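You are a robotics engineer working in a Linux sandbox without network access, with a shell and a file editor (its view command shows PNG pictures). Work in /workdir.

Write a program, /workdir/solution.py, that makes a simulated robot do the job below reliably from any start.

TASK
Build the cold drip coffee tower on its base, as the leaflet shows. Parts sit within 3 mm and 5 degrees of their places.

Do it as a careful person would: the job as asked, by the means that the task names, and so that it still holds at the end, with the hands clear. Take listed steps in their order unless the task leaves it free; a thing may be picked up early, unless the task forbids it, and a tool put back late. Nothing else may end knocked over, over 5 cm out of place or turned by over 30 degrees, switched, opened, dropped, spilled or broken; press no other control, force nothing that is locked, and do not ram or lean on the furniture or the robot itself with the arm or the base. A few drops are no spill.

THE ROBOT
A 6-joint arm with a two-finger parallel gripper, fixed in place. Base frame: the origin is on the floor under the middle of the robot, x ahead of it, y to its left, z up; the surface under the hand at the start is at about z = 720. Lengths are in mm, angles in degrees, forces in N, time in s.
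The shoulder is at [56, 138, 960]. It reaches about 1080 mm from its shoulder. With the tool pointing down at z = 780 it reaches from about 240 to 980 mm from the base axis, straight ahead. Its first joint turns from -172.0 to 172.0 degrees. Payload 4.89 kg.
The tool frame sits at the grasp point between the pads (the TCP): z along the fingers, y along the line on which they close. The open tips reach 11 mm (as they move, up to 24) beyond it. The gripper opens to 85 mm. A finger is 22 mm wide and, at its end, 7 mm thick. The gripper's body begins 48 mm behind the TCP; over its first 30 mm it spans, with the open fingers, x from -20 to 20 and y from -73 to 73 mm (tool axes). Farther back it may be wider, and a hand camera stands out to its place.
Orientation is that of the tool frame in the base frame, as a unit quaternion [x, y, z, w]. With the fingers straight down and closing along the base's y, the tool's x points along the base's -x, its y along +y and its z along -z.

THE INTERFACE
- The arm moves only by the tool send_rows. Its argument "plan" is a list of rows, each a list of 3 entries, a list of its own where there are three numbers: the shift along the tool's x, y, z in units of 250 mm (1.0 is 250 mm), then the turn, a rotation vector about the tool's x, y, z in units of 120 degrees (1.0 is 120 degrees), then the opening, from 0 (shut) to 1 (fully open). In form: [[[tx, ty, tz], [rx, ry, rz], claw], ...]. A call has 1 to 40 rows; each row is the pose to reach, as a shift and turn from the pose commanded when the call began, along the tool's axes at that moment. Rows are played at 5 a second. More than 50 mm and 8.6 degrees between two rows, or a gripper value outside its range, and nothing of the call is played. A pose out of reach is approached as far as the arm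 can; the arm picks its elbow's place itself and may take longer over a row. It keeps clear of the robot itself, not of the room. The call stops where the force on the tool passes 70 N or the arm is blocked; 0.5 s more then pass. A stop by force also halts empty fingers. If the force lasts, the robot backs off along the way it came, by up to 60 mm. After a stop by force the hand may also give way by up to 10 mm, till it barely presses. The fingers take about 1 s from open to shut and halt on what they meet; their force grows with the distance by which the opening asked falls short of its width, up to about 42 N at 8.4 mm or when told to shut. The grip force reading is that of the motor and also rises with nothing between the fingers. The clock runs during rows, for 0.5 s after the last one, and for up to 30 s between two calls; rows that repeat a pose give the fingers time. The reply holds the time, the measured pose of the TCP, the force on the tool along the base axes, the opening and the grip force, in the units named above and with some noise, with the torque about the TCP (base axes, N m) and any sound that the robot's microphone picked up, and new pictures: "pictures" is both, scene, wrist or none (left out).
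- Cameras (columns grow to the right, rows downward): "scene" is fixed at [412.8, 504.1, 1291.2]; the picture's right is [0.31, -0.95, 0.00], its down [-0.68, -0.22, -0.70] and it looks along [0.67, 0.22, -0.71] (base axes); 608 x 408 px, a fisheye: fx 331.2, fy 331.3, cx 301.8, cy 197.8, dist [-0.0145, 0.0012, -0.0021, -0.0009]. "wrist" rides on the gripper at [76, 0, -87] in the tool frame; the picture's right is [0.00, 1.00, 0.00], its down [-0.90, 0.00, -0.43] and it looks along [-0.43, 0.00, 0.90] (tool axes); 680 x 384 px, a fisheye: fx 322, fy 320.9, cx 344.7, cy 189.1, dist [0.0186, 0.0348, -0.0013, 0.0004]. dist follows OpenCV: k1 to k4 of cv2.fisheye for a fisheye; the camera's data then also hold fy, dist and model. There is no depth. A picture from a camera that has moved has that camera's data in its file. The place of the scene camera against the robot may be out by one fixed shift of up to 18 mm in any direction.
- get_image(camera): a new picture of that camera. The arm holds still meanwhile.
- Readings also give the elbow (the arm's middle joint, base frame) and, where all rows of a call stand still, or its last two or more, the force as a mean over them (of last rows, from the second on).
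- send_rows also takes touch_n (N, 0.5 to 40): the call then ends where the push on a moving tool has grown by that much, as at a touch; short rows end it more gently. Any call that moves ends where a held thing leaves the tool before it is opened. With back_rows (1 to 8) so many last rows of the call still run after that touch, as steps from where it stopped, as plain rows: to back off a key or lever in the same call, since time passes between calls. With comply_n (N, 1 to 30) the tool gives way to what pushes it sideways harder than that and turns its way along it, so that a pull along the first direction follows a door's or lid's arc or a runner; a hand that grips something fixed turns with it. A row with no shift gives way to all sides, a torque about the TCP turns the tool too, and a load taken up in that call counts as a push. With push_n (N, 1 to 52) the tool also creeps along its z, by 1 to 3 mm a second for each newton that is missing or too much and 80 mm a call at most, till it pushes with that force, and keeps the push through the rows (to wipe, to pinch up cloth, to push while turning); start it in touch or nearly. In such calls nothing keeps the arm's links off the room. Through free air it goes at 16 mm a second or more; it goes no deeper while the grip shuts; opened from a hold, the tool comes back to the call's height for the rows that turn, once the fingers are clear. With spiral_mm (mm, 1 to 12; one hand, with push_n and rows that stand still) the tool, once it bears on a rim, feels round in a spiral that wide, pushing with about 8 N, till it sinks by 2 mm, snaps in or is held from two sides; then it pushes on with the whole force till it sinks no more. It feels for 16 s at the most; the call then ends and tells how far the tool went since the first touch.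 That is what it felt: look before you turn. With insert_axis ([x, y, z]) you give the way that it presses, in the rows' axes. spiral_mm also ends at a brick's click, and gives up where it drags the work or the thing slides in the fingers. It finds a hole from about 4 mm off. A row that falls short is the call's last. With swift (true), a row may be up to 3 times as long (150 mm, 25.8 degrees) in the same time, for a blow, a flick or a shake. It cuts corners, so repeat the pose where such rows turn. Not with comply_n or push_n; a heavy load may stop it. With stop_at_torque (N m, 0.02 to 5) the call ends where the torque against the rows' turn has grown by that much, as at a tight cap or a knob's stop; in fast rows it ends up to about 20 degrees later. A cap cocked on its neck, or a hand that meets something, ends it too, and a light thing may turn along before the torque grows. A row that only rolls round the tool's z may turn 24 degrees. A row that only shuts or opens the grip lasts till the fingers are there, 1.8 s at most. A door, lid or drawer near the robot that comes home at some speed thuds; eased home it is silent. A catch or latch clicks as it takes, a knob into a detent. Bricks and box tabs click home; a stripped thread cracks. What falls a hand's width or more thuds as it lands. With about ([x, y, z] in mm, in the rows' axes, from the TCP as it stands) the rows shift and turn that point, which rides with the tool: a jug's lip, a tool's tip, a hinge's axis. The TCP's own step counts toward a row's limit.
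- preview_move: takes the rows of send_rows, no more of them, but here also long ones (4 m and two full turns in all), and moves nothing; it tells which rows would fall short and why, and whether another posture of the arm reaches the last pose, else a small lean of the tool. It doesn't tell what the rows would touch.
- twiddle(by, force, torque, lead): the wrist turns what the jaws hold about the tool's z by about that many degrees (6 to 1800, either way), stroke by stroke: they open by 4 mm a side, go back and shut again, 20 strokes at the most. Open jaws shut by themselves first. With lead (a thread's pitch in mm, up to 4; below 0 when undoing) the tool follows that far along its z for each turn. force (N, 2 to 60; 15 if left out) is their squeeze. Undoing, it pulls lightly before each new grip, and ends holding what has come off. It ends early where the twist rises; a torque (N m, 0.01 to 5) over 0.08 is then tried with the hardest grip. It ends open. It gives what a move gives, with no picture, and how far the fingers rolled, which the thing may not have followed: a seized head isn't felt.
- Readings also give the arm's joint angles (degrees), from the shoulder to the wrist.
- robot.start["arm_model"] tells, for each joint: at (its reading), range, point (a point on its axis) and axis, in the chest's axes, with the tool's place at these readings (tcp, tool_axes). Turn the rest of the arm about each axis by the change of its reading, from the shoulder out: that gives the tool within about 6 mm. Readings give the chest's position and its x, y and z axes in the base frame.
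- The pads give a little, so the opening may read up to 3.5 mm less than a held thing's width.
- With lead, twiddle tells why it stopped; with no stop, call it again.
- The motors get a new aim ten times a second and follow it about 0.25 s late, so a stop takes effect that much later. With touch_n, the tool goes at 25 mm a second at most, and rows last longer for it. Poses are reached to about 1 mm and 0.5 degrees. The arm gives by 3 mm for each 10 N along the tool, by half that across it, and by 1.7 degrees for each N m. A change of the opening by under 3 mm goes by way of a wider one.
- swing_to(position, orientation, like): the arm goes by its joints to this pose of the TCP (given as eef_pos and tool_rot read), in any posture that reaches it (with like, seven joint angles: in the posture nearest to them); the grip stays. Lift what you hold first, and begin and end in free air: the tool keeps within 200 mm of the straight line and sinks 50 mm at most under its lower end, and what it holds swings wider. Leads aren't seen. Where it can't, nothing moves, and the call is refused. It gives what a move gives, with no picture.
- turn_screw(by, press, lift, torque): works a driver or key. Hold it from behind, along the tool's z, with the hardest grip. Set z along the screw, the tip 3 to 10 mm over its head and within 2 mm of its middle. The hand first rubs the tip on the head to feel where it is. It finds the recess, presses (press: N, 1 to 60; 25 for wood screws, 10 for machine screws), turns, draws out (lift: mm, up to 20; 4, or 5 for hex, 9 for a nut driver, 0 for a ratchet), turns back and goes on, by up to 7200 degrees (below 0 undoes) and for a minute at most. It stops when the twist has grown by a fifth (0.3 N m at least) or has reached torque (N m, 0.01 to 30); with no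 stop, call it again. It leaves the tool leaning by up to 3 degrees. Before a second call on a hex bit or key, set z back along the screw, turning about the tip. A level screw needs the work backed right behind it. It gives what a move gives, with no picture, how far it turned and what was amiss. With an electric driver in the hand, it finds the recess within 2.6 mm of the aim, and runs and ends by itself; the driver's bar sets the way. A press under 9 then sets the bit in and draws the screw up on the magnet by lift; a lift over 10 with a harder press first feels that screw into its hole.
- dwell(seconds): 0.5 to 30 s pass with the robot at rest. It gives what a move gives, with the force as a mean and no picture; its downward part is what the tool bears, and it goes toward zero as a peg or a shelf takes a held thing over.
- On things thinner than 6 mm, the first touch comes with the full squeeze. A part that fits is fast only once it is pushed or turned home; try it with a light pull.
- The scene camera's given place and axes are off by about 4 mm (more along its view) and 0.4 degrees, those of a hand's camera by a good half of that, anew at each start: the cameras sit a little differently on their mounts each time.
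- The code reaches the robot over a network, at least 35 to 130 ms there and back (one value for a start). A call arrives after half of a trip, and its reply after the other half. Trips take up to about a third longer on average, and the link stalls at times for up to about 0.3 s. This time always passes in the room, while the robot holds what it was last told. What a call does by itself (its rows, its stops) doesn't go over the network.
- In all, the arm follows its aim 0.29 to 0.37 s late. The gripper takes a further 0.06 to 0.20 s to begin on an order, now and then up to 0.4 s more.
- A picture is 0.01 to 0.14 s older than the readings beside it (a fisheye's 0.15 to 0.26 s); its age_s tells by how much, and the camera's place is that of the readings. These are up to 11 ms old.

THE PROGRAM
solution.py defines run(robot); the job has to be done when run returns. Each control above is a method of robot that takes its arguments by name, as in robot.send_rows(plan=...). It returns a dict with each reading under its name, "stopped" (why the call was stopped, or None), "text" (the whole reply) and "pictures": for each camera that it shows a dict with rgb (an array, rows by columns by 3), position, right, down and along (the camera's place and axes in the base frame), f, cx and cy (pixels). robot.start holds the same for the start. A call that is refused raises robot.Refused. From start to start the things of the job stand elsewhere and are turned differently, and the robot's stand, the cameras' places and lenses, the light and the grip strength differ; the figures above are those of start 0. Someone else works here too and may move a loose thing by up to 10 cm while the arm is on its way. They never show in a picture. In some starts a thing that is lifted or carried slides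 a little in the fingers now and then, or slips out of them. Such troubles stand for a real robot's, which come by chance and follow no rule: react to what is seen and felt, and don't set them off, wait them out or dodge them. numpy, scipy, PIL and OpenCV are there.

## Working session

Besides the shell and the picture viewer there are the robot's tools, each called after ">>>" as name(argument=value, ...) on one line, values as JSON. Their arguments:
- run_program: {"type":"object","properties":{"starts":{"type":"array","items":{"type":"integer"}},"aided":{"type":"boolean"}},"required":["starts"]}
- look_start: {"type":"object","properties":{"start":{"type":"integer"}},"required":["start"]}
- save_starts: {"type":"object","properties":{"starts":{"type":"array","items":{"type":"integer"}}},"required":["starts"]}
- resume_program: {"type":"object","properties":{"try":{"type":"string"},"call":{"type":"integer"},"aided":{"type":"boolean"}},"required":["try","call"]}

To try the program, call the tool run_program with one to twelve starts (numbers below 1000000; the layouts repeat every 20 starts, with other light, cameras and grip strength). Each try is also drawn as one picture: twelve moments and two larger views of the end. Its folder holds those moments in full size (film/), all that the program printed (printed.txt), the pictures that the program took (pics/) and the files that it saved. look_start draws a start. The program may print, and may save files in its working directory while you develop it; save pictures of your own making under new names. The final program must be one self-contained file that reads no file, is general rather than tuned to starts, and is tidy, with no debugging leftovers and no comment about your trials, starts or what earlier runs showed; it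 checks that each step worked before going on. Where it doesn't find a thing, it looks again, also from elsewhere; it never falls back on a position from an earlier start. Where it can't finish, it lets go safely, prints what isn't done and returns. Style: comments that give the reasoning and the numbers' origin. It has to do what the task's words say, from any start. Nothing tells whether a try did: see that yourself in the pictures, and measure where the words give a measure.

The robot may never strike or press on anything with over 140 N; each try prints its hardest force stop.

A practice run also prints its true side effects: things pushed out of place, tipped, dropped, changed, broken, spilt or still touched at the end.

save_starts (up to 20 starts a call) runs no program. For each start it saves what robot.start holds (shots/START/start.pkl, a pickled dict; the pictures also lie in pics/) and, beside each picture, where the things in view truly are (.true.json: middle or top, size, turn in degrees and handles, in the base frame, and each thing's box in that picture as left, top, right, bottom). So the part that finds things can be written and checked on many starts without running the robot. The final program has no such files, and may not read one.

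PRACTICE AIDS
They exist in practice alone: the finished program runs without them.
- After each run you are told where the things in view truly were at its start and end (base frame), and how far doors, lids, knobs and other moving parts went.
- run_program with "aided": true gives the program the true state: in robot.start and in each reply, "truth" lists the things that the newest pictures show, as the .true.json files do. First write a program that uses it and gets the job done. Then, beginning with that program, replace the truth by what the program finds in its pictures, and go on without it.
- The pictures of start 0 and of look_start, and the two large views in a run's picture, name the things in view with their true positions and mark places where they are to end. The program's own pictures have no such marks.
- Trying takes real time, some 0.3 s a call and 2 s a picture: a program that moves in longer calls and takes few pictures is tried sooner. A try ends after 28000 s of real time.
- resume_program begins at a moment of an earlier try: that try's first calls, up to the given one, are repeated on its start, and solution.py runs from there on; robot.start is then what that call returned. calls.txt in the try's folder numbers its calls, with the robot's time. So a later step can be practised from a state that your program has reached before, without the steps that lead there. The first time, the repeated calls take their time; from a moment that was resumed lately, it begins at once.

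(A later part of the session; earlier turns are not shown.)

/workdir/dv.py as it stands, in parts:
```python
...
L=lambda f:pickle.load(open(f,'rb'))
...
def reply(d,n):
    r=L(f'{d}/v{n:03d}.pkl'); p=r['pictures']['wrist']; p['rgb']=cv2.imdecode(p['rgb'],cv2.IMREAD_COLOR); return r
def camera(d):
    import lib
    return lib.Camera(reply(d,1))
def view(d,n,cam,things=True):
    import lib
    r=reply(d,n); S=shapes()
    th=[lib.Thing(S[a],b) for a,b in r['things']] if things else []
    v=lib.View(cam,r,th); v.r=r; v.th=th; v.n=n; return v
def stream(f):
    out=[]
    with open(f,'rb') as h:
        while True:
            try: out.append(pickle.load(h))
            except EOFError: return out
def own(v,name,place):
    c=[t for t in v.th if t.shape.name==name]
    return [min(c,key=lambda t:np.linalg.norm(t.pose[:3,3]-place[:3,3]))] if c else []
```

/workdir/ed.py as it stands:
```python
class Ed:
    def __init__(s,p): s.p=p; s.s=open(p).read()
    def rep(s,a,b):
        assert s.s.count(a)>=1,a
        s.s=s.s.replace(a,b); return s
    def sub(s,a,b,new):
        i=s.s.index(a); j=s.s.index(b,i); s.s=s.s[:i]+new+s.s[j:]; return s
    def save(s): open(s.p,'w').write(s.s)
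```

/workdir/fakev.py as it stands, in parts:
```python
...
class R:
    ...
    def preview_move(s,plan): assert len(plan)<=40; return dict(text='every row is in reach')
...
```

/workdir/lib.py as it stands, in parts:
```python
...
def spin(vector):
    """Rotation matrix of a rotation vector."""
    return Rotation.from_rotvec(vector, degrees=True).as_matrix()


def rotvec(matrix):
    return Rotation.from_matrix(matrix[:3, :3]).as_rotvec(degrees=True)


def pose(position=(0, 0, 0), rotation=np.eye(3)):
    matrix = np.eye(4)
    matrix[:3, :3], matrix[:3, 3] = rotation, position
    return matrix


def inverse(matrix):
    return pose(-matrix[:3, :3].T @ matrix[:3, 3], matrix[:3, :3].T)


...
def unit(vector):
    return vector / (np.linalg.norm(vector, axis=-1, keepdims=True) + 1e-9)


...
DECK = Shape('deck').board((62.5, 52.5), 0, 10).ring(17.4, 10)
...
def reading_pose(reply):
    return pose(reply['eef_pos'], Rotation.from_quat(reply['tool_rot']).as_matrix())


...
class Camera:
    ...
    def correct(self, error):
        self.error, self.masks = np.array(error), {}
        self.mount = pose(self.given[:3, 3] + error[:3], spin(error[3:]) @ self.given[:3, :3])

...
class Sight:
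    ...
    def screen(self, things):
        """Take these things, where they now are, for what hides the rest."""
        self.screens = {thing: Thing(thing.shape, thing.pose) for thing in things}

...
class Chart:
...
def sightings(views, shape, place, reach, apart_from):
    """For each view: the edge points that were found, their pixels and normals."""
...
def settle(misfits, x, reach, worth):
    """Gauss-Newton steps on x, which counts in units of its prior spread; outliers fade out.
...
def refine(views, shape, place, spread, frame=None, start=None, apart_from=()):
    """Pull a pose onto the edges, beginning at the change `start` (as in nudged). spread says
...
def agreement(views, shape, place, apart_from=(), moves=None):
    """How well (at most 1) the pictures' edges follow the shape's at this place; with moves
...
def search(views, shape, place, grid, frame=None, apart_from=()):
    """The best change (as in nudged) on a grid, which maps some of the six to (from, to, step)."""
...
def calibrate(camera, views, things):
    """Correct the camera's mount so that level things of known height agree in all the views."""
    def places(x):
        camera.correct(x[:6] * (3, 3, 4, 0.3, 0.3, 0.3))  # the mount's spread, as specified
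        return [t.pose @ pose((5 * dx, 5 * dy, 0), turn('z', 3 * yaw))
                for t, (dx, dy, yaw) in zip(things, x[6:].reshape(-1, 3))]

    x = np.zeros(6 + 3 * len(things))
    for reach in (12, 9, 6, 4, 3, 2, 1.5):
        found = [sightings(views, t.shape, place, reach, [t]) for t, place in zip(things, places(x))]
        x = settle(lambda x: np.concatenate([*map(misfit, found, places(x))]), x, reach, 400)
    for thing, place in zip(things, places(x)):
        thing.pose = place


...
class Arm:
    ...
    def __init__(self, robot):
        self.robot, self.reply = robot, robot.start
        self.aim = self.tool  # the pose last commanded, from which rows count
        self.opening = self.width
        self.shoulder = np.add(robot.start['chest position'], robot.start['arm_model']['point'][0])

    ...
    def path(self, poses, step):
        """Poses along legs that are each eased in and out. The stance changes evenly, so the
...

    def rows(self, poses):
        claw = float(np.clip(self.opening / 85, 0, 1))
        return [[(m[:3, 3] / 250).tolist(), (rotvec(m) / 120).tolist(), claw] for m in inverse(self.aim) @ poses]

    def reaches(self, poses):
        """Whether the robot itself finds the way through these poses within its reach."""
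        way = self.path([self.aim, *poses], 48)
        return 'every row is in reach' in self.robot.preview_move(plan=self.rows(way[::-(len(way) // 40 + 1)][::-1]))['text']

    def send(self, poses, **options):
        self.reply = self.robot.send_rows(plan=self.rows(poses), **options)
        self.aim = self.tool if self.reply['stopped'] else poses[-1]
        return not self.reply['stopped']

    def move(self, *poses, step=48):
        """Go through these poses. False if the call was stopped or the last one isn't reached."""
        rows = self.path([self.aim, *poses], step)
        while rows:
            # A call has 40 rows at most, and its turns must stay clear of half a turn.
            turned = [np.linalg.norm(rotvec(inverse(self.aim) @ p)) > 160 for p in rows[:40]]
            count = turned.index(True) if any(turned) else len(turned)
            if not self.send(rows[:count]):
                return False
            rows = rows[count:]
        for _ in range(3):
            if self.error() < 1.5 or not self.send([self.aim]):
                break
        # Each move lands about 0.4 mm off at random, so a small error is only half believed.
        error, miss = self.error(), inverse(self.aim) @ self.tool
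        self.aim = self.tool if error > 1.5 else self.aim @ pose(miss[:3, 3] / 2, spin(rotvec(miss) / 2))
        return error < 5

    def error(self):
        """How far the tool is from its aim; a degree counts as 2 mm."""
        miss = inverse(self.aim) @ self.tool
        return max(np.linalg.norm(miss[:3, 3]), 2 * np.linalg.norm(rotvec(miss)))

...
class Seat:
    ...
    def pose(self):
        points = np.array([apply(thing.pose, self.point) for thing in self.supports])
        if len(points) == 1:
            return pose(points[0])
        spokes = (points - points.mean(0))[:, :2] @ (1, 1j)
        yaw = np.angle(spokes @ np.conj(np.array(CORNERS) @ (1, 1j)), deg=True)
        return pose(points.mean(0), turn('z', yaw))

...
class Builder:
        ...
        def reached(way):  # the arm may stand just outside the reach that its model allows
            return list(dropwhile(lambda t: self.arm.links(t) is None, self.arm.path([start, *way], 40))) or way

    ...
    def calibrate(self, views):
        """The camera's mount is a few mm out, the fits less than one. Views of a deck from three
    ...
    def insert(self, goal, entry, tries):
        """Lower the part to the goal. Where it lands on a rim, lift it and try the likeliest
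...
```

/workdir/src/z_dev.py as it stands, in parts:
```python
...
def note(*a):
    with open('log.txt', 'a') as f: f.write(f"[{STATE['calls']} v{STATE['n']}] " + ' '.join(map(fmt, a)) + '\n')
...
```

View /workdir/v/b.png

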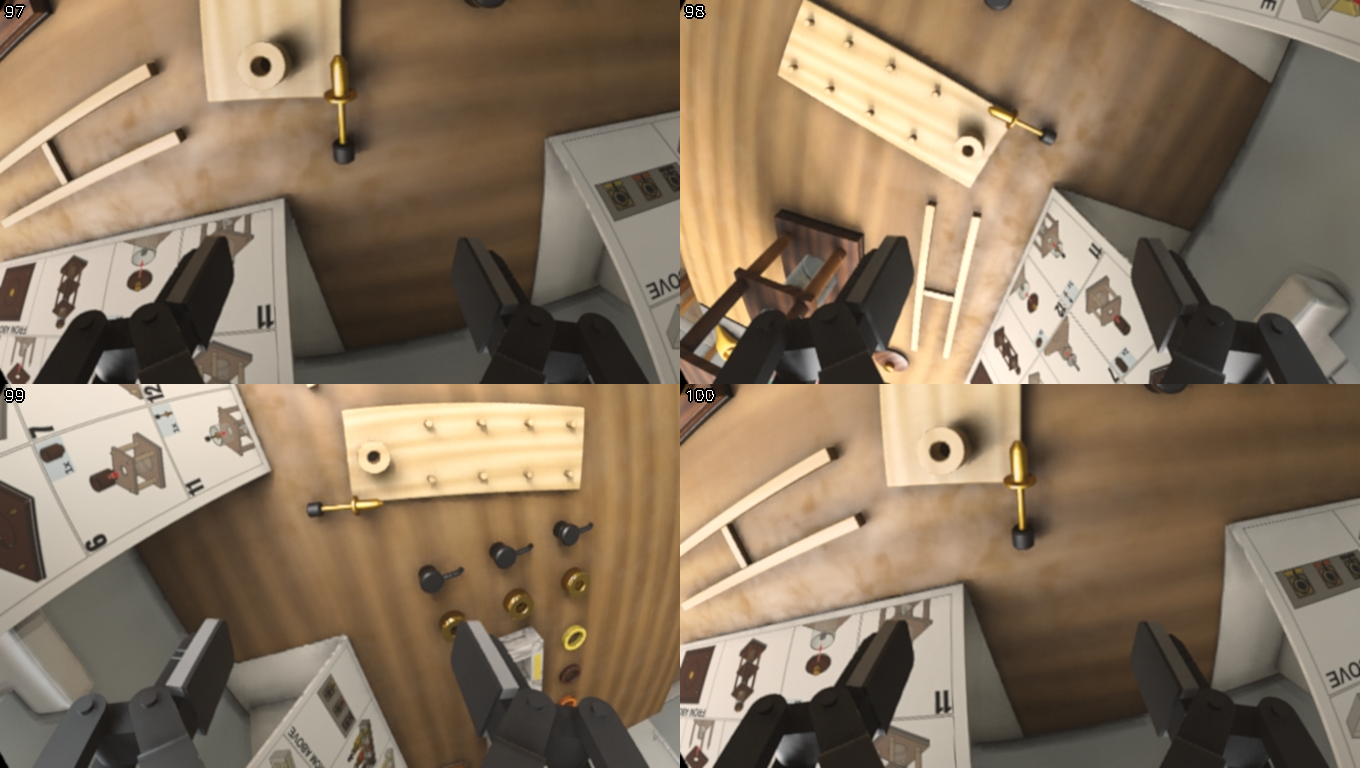

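View /workdir/v/a.png

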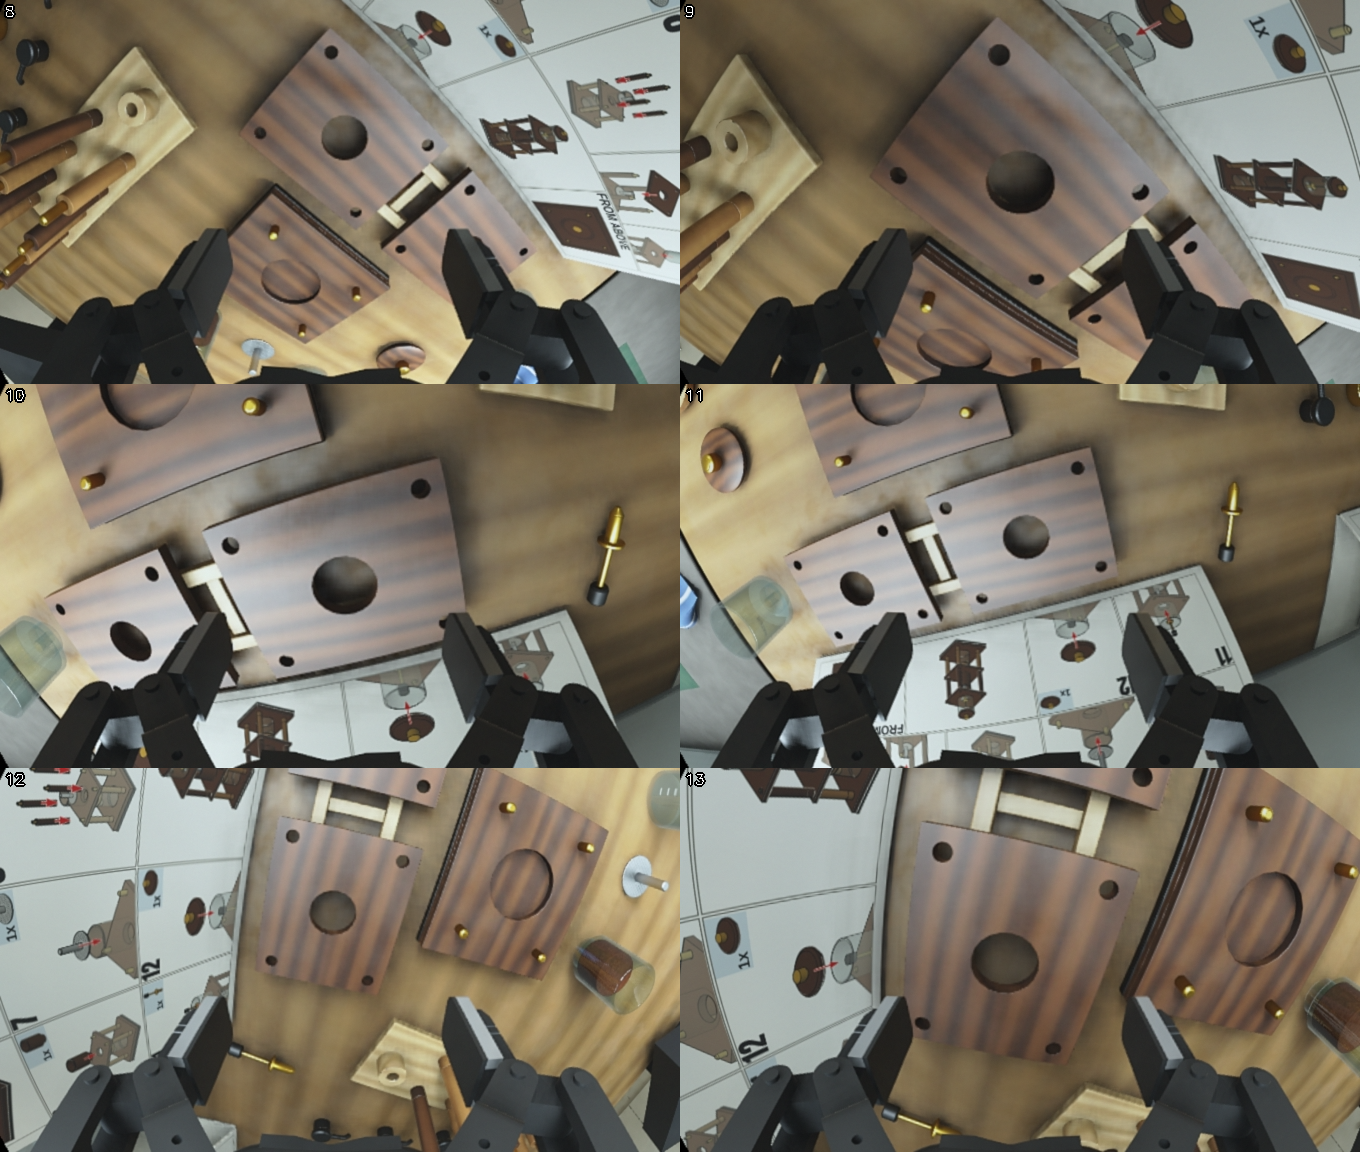

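```bash
cd /workdir && cat > t17.py <<'E'
from dv import *
from lib import *
for d in sys.argv[1:]:
    M=stream(d+'/moves.pkl'); st=L(d+'/state00.pkl')['start']
    cmd=reading_pose(st); R=[]
    for i,(k,r) in enumerate(M):
        row=k['plan'][-1]; T=reading_pose(r)
        way=pose(np.array(row[0])*250,spin(np.array(row[1])*120))
        if r['stopped']:
            if 'on the row' in r['stopped']:
                s=(inverse(cmd)@T)[:3,3]@way[:3,3]/(way[:3,3]@way[:3,3]); cmd=cmd@pose(way[:3,3]*s,spin(rotvec(way)*s))
            else: cmd=T
        else: cmd=cmd@way
        R.append(np.r_[T[:3,3]-cmd[:3,3],rotvec(T@inverse(cmd)),np.linalg.norm(way[:3,3])>0.01,bool(r['stopped'])])
    R=np.array(R); print(d,len(R))
    for a in range(0,len(R),len(R)//8):
        X=R[a:a+len(R)//8]; X=X[X[:,6]>0]; print(a,X[:,:6].mean(0),X[:,:6].std(0))
E
python3 t17.py runs/012_start51 runs/012_start57
cat > t18.py <<'E'
from dv import *
import lib; from lib import *
d=sys.argv[1]; cam=camera(d)
V=[view(d,n,cam,n>7) for n in range(1,14)]
decks=[t for t in V[-1].th if t.shape is DECK]
T=[t for t in V[-1].r['truth'] if t['name']=='holed deck']
print([t.pose[:3,3] for t in decks],[t['centre'] for t in T])
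print([round(agreement([v],DECK,decks[0].pose,own(v,'deck',decks[0].pose)),2) for v in V])
for v in V: v.screen([])
calibrate(cam,V,decks); print(cam.error,[t.pose[:3,3] for t in decks])
print([round(agreement([v],DECK,decks[0].pose),2) for v in V]);print([round(agreement([v],DECK,decks[1].pose),2) for v in V])
E
python3 t18.py runs/012_start53
```

```text
runs/012_start51 382
0 [-0.05  0.1  -0.21  0.08  0.01 -0.01] [0.41 0.38 0.47 0.16 0.15 0.13]
47 [-0.14 -0.13  0.1  -0.04 -0.03 -0.12] [0.4  0.39 0.56 0.18 0.11 0.15]
94 [ 0.12 -0.01  0.29 -0.02 -0.02 -0.1 ] [0.39 0.49 0.54 0.11 0.15 0.12]
141 [-0.08 -0.06 -0.45 -0.09 -0.04 -0.05] [0.48 0.38 0.46 0.15 0.15 0.19]
188 [-0.03  0.17 -0.19 -0.04  0.02  0.01] [0.45 0.35 0.31 0.13 0.15 0.09]
235 [-0.13  0.56 -0.07 -0.1  -0.02 -0.11] [0.49 0.41 0.51 0.13 0.16 0.17]
282 [-0.36  0.39 -0.12 -0.06 -0.02 -0.13] [0.4  0.52 0.44 0.17 0.13 0.16]
329 [-0.48  0.66 -0.32 -0.07 -0.03 -0.13] [0.41 0.4  0.38 0.18 0.16 0.08]
376 [-0.18  0.84 -0.52 -0.08  0.08 -0.06] [0.07 0.28 0.24 0.09 0.21 0.21]
runs/012_start57 1340
0 [ 0.34  0.23 -0.06 -0.01 -0.01  0.01] [0.75 0.66 0.68 0.16 0.14 0.15]
167 [ 0.44  0.26 -0.17  0.02 -0.07  0.04] [0.61 0.66 0.76 0.18 0.15 0.15]
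334 [ 0.44  0.24  0.22 -0.06 -0.06 -0.03] [0.76 0.58 0.57 0.14 0.13 0.15]
501 [ 0.27 -0.2  -0.02 -0.65  0.25  0.16] [1.16 1.86 1.33 0.4  0.27 0.17]
668 [ 1.13  0.44 -0.21 -0.84  0.47  0.15] [0.75 1.19 0.8  0.18 0.2  0.17]
835 [ 1.56  0.17 -0.28 -0.92  0.54  0.23] [1.35 1.37 0.95 0.15 0.17 0.14]
1002 [ 2.64 -0.29 -0.31 -0.97  0.69  0.32] [1.41 1.12 0.75 0.16 0.18 0.15]
1169 [ 3.4  -0.08 -0.38 -0.98  0.66  0.3 ] [1.08 1.3  0.9  0.17 0.15 0.14]
1336 [ 0.2  -2.38 -0.3  -0.88  0.71  0.19] [0.66 0.68 0.19 0.   0.   0.  ]
[array([652.21, 300.64, 732.  ]), array([542.97, 409.95, 732.  ])] [[546.0, 416.0, 737.0], [656.0, 305.0, 737.0]]
[np.float64(0.54), np.float64(0.75), np.float64(0.86), np.float64(0.74), np.float64(0.74), np.float64(0.82), np.float64(0.79), np.float64(0.01), np.float64(-0.01), np.float64(0.2), np.float64(0.6), np.float64(-0.01), np.float64(0.01)]
[-0.71 -1.75 -2.75 -0.18 -0.18  0.11] [array([654.62, 301.31, 732.  ]), array([545.25, 411.25, 732.  ])]
[np.float64(0.78), np.float64(0.8), np.float64(0.84), np.float64(0.79), np.float64(0.78), np.float64(0.84), np.float64(0.76), np.float64(0.02), np.float64(0.03), np.float64(0.83), np.float64(0.87), np.float64(0.31), np.float64(0.24)]
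[np.float64(0.74), np.float64(0.82), np.float64(0.8), np.float64(0.82), np.float64(0.77), np.float64(0.74), np.float64(0.0), np.float64(0.01), np.float64(0.06), np.float64(0.81), np.float64(0.87), np.float64(0.12), np.float64(0.13)]
```

```bash
cd /workdir && ls runs | tr '\n' ' '; ls runs/012_start51 | grep -v '^v[0-9]' | tr '\n' ' '; python3 - <<'E'
from dv import *
import os
for d in sorted(glob.glob('runs/*')):
    F=sorted(glob.glob(d+'/v[0-9]*.pkl'))
    if not F: continue
    valve=None; hist={}; held=set(); out=[]
    for f in F:
        try: r=L(f)
        except Exception: continue
        if not isinstance(r,dict) or not r.get('truth'): continue
        if r.get('held'): held.add(r['held'][0])
        for t in r['truth']:
            n=t['name']
            if n=='drip valve' and valve is None: valve=t
            if 'post' in n or 'deck' in n or 'centre' not in t: continue
            c=np.array(t['centre'])
            H=hist.setdefault(n,[])
            if not H: H.append(c); continue
            if len(H)==1 and 8<np.linalg.norm(c-H[0]) and abs(c[2]-H[0][2])<3 and sum(x['name']==n for x in r['truth'])==1 and n in('tower base','peg board','catch glass','cork ring','coffee chamber','drip spreader','water reservoir','drip valve','walnut lid'): out.append((n,f[-8:-4],(c-H[0]).tolist())); H.append(c)
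    print(d[5:],valve and (valve['centre'],valve.get('tilt'),valve.get('turn')),out)
print(valve)
r=L('runs/012_start51/v095.pkl')
for t in r['truth']: print(t['name'],t['centre'],t.get('tilt'))
E
```

```text
002_start0 003_start0 004_start0 005_start0 006_start20 006_start21 006_start22 006_start23 006_start24 006_start25 007_start26 007_start27 007_start28 007_start29 007_start32 007_start34 007_start35 007_start36 008_start1 009_start0 010_start41 010_start42 010_start44 010_start48 011_start0 012_start50 012_start51 012_start53 012_start57 calls.txt film film.png fits.pkl log.txt moves.pkl pics printed.txt solution.py state00.pkl state01.pkl state02.pkl state03.pkl state04.pkl state05.pkl state06.pkl state07.pkl state08.pkl state09.pkl state10.pkl state11.pkl state12.pkl state13.pkl state14.pkl state15.pkl 010_start41 None []
010_start42 None []
010_start44 None []
012_start50 None []
012_start51 None [('coffee chamber', 'v055', [-17.0, 71.0, 0.0])]
012_start53 None []
012_start57 None []
None
tower base [627.0, 356.0, 737.0] 0
pale post [614.0, 419.0, 797.0] 0
pale post [639.0, 292.0, 797.0] 0
pale post [690.0, 354.0, 797.0] 0
pale post [562.0, 357.0, 797.0] 0
holed deck [627.0, 356.0, 834.0] 0
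dark post [614.0, 419.0, 896.0] 0
dark post [691.0, 353.0, 896.0] 0
dark post [562.0, 358.0, 895.0] 0
dark post [639.0, 292.0, 895.0] 0
holed deck [627.0, 356.0, 944.0] 0
catch glass [628.0, 355.0, 767.0] 0
cork ring [628.0, 356.0, 801.0] 0
coffee chamber [626.0, 356.0, 863.0] 0
drip spreader [627.0, 356.0, 894.0] 0
water reservoir [626.0, 355.0, 1009.0] 0
```

```bash
cd /workdir && rm -rf src_v2 && cp -r src src_v2 && cat > /tmp/e1.py <<'E'
import sys; sys.path.insert(0,'/workdir')
from ed import Ed
d=Ed('src/d_arm.py')
d.sub("    def rows(self, poses):","    def send(self, poses",'''    def rows(self, poses):
        rows, last = [], np.zeros(3)
        for change in inverse(self.aim) @ poses:
            vector = rotvec(change)
            # Past half a turn, the rotation vector has to go on the way it came.
            last = min(vector, vector - 360 * unit(vector), key=lambda v: np.linalg.norm(v - last))
            rows.append([(change[:3, 3] / 250).tolist(), (last / 120).tolist(), min(self.opening / 85, 1.0)])
        return rows

    def reaches(self, poses):
        """Whether the robot itself finds the way through these poses within its reach."""
        way = self.path([self.aim, *poses], 48)
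        rows = self.rows(way[::-(len(way) // 40 + 1)][::-1])
        return 'every row is in reach' in self.robot.preview_move(plan=rows)['text']

''')
d.sub("    def move(self, *poses","    def error(self)",'''    def play(self, poses):
        """Send poses in calls of 40 rows and less than half a turn; False if one was stopped."""
        while poses:
            turned = [np.linalg.norm(rotvec(inverse(self.aim) @ p)) > 160 for p in poses[:40]]
            count = turned.index(True) if any(turned) else len(turned)
            if not self.send(poses[:count]):
                return False
            poses = poses[count:]
        return True

    def move(self, *poses, step=48):
        """Go through these poses. False if the arm was stopped or the last one isn't reached."""
        for _ in range(3):
            if not self.play(self.path([self.aim, *poses], step)):
                return False
            if self.error() > 2.5:
                self.send([self.aim])  # it may not have come to rest yet
            if self.error() < 3:
                # Each move lands up to 1 mm off at random, so a small miss is only partly believed.
                miss = inverse(self.aim) @ self.tool
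                self.aim = self.aim @ pose(miss[:3, 3] / 2, spin(rotvec(miss) / 3))
                return True
            note('MISS', self.error())  # DEV
            self.aim, poses = self.tool, poses[-1:]
        return False

''')
d.rep("        self.opening = self.width\n","        self.opening = 85\n")
d.save()

c=Ed('src/c_vision.py')
c.sub("    x = np.zeros(6 + 3 * len(things))","    for thing, place in zip(things, places(x))",'''    def alone(view, thing):
        grid = {0: (-15, 15, 1), 1: (-15, 15, 1), 2: (-6, 6, 3)}
        start = search([view], thing.shape, thing.pose, grid, None, [thing])
        place = refine([view], thing.shape, thing.pose, (5, 5, 4, 0, 0, 1), None, start, [thing])
        return sightings([view], thing.shape, place, 2, [thing])

    # At first two views may disagree by 12 mm, so each finds the edges by a fit of its own.
    x = np.zeros(6 + 3 * len(things))
    found = [[entry for view in views for entry in alone(view, thing)] for thing in things]
    for reach in (40, 15, 6, 3, 2, 1.5):
        if reach <= 3:
            found = [sightings(views, t.shape, place, reach, [t]) for t, place in zip(things, places(x))]
        x = settle(lambda x: np.concatenate([*map(misfit, found, places(x))]), x, reach, 400)
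''')
c.rep('''    def places(x):
        camera.correct(x[:6] * (3, 3, 4, 0.3, 0.3, 0.3))''','''    def places(x):
        camera.correct(x[:6] * (3, 3, 4, 0.3, 0.3, 0.3))''')
c.rep("    def alone(view, thing):","    def alone(view, thing):")
c.rep('''    # At first two views may disagree by 12 mm, so each finds the edges by a fit of its own.
    x = np.zeros(6 + 3 * len(things))
''','''    # At first two views may disagree by 12 mm, so each finds the edges by a fit of its own.
    x = np.zeros(6 + 3 * len(things))
    camera.correct(x[:6])
''')
c.save()
E
python3 /tmp/e1.py && ./build.sh && cat > t18.py <<'E'
from dv import *
import lib; from lib import *
for d in sys.argv[1:]:
    cam=camera(d)
    V=[view(d,n,cam,n>7) for n in range(1,14)]
    decks=[t for t in V[-1].th if t.shape is DECK]
    T=[t for t in V[-1].r['truth'] if t['name']=='holed deck']
    for v in V: v.screen(V[-1].th[:3]+V[-1].th[4:])
    t0=time.time(); calibrate(cam,V,decks); print(d,time.time()-t0,cam.error,reply(d,14)['error'],[t.pose[:3,3] for t in decks],[t['centre'] for t in T])
    for k in decks: print(np.array([agreement([v],DECK,k.pose,[k]) for v in V]))
E
python3 t18.py runs/012_start53 runs/012_start51 runs/012_start57 runs/012_start50
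```

```text
runs/012_start53 7.348618984222412 [-2.98  2.13 -3.92 -0.05 -0.24 -0.04] [-0.54 -1.88 -2.84 -0.18 -0.18  0.11] [array([656.14, 305.32, 732.  ]), array([545.88, 415.77, 732.  ])] [[546.0, 416.0, 737.0], [656.0, 305.0, 737.0]]
[0.77 0.87 0.88 0.79 0.8  0.84 0.82 0.79 0.75 0.83 0.87 0.73 0.6 ]
[0.8  0.83 0.86 0.85 0.77 0.79 0.   0.8  0.78 0.84 0.88 0.75 0.77]
runs/012_start51 6.220641613006592 [-3.51  1.01  2.53 -0.04 -0.16 -0.34] [-3.68  0.91  2.72 -0.04 -0.16 -0.34] [array([675.08, 542.41, 732.  ]), array([793.25, 440.42, 732.  ])] [[675.0, 543.0, 737.0], [793.0, 441.0, 737.0]]
[0.73 0.79 0.59 0.86 0.82 0.83 0.   0.76 0.8  0.83 0.86 0.77 0.75]
[0.45 0.72 0.76 0.86 0.87 0.83 0.83 0.8  0.76 0.85 0.87 0.71 0.6 ]
runs/012_start57 7.203750848770142 [ 1.4  -1.97 -2.43 -0.04 -0.32 -0.23] [ 1.39 -2.34 -2.24 -0.04 -0.32 -0.23] [array([904.59, 319.75, 732.  ]), array([796.05, 431.73, 732.  ])] [[796.0, 432.0, 737.0], [905.0, 320.0, 737.0]]
[0.   0.   0.7  0.85 0.86 0.83 0.81 0.81 0.74 0.86 0.86 0.72 0.42]
[0.44 0.7  0.76 0.87 0.82 0.82 0.83 0.81 0.8  0.86 0.87 0.79 0.78]
runs/012_start50 6.663848161697388 [-1.06  1.93 -1.1   0.06 -0.28  0.09] [-1.29  1.83 -1.13  0.06 -0.28  0.09] [array([700.62, 311.65, 732.  ]), array([590.64, 422.32, 732.  ])] [[590.0, 422.0, 737.0], [700.0, 312.0, 737.0]]
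[0.75 0.87 0.85 0.81 0.82 0.86 0.83 0.79 0.77 0.86 0.87 0.69 0.6 ]
[0.82 0.84 0.86 0.85 0.82 0.83 0.64 0.79 0.8  0.83 0.87 0.79 0.81]
```

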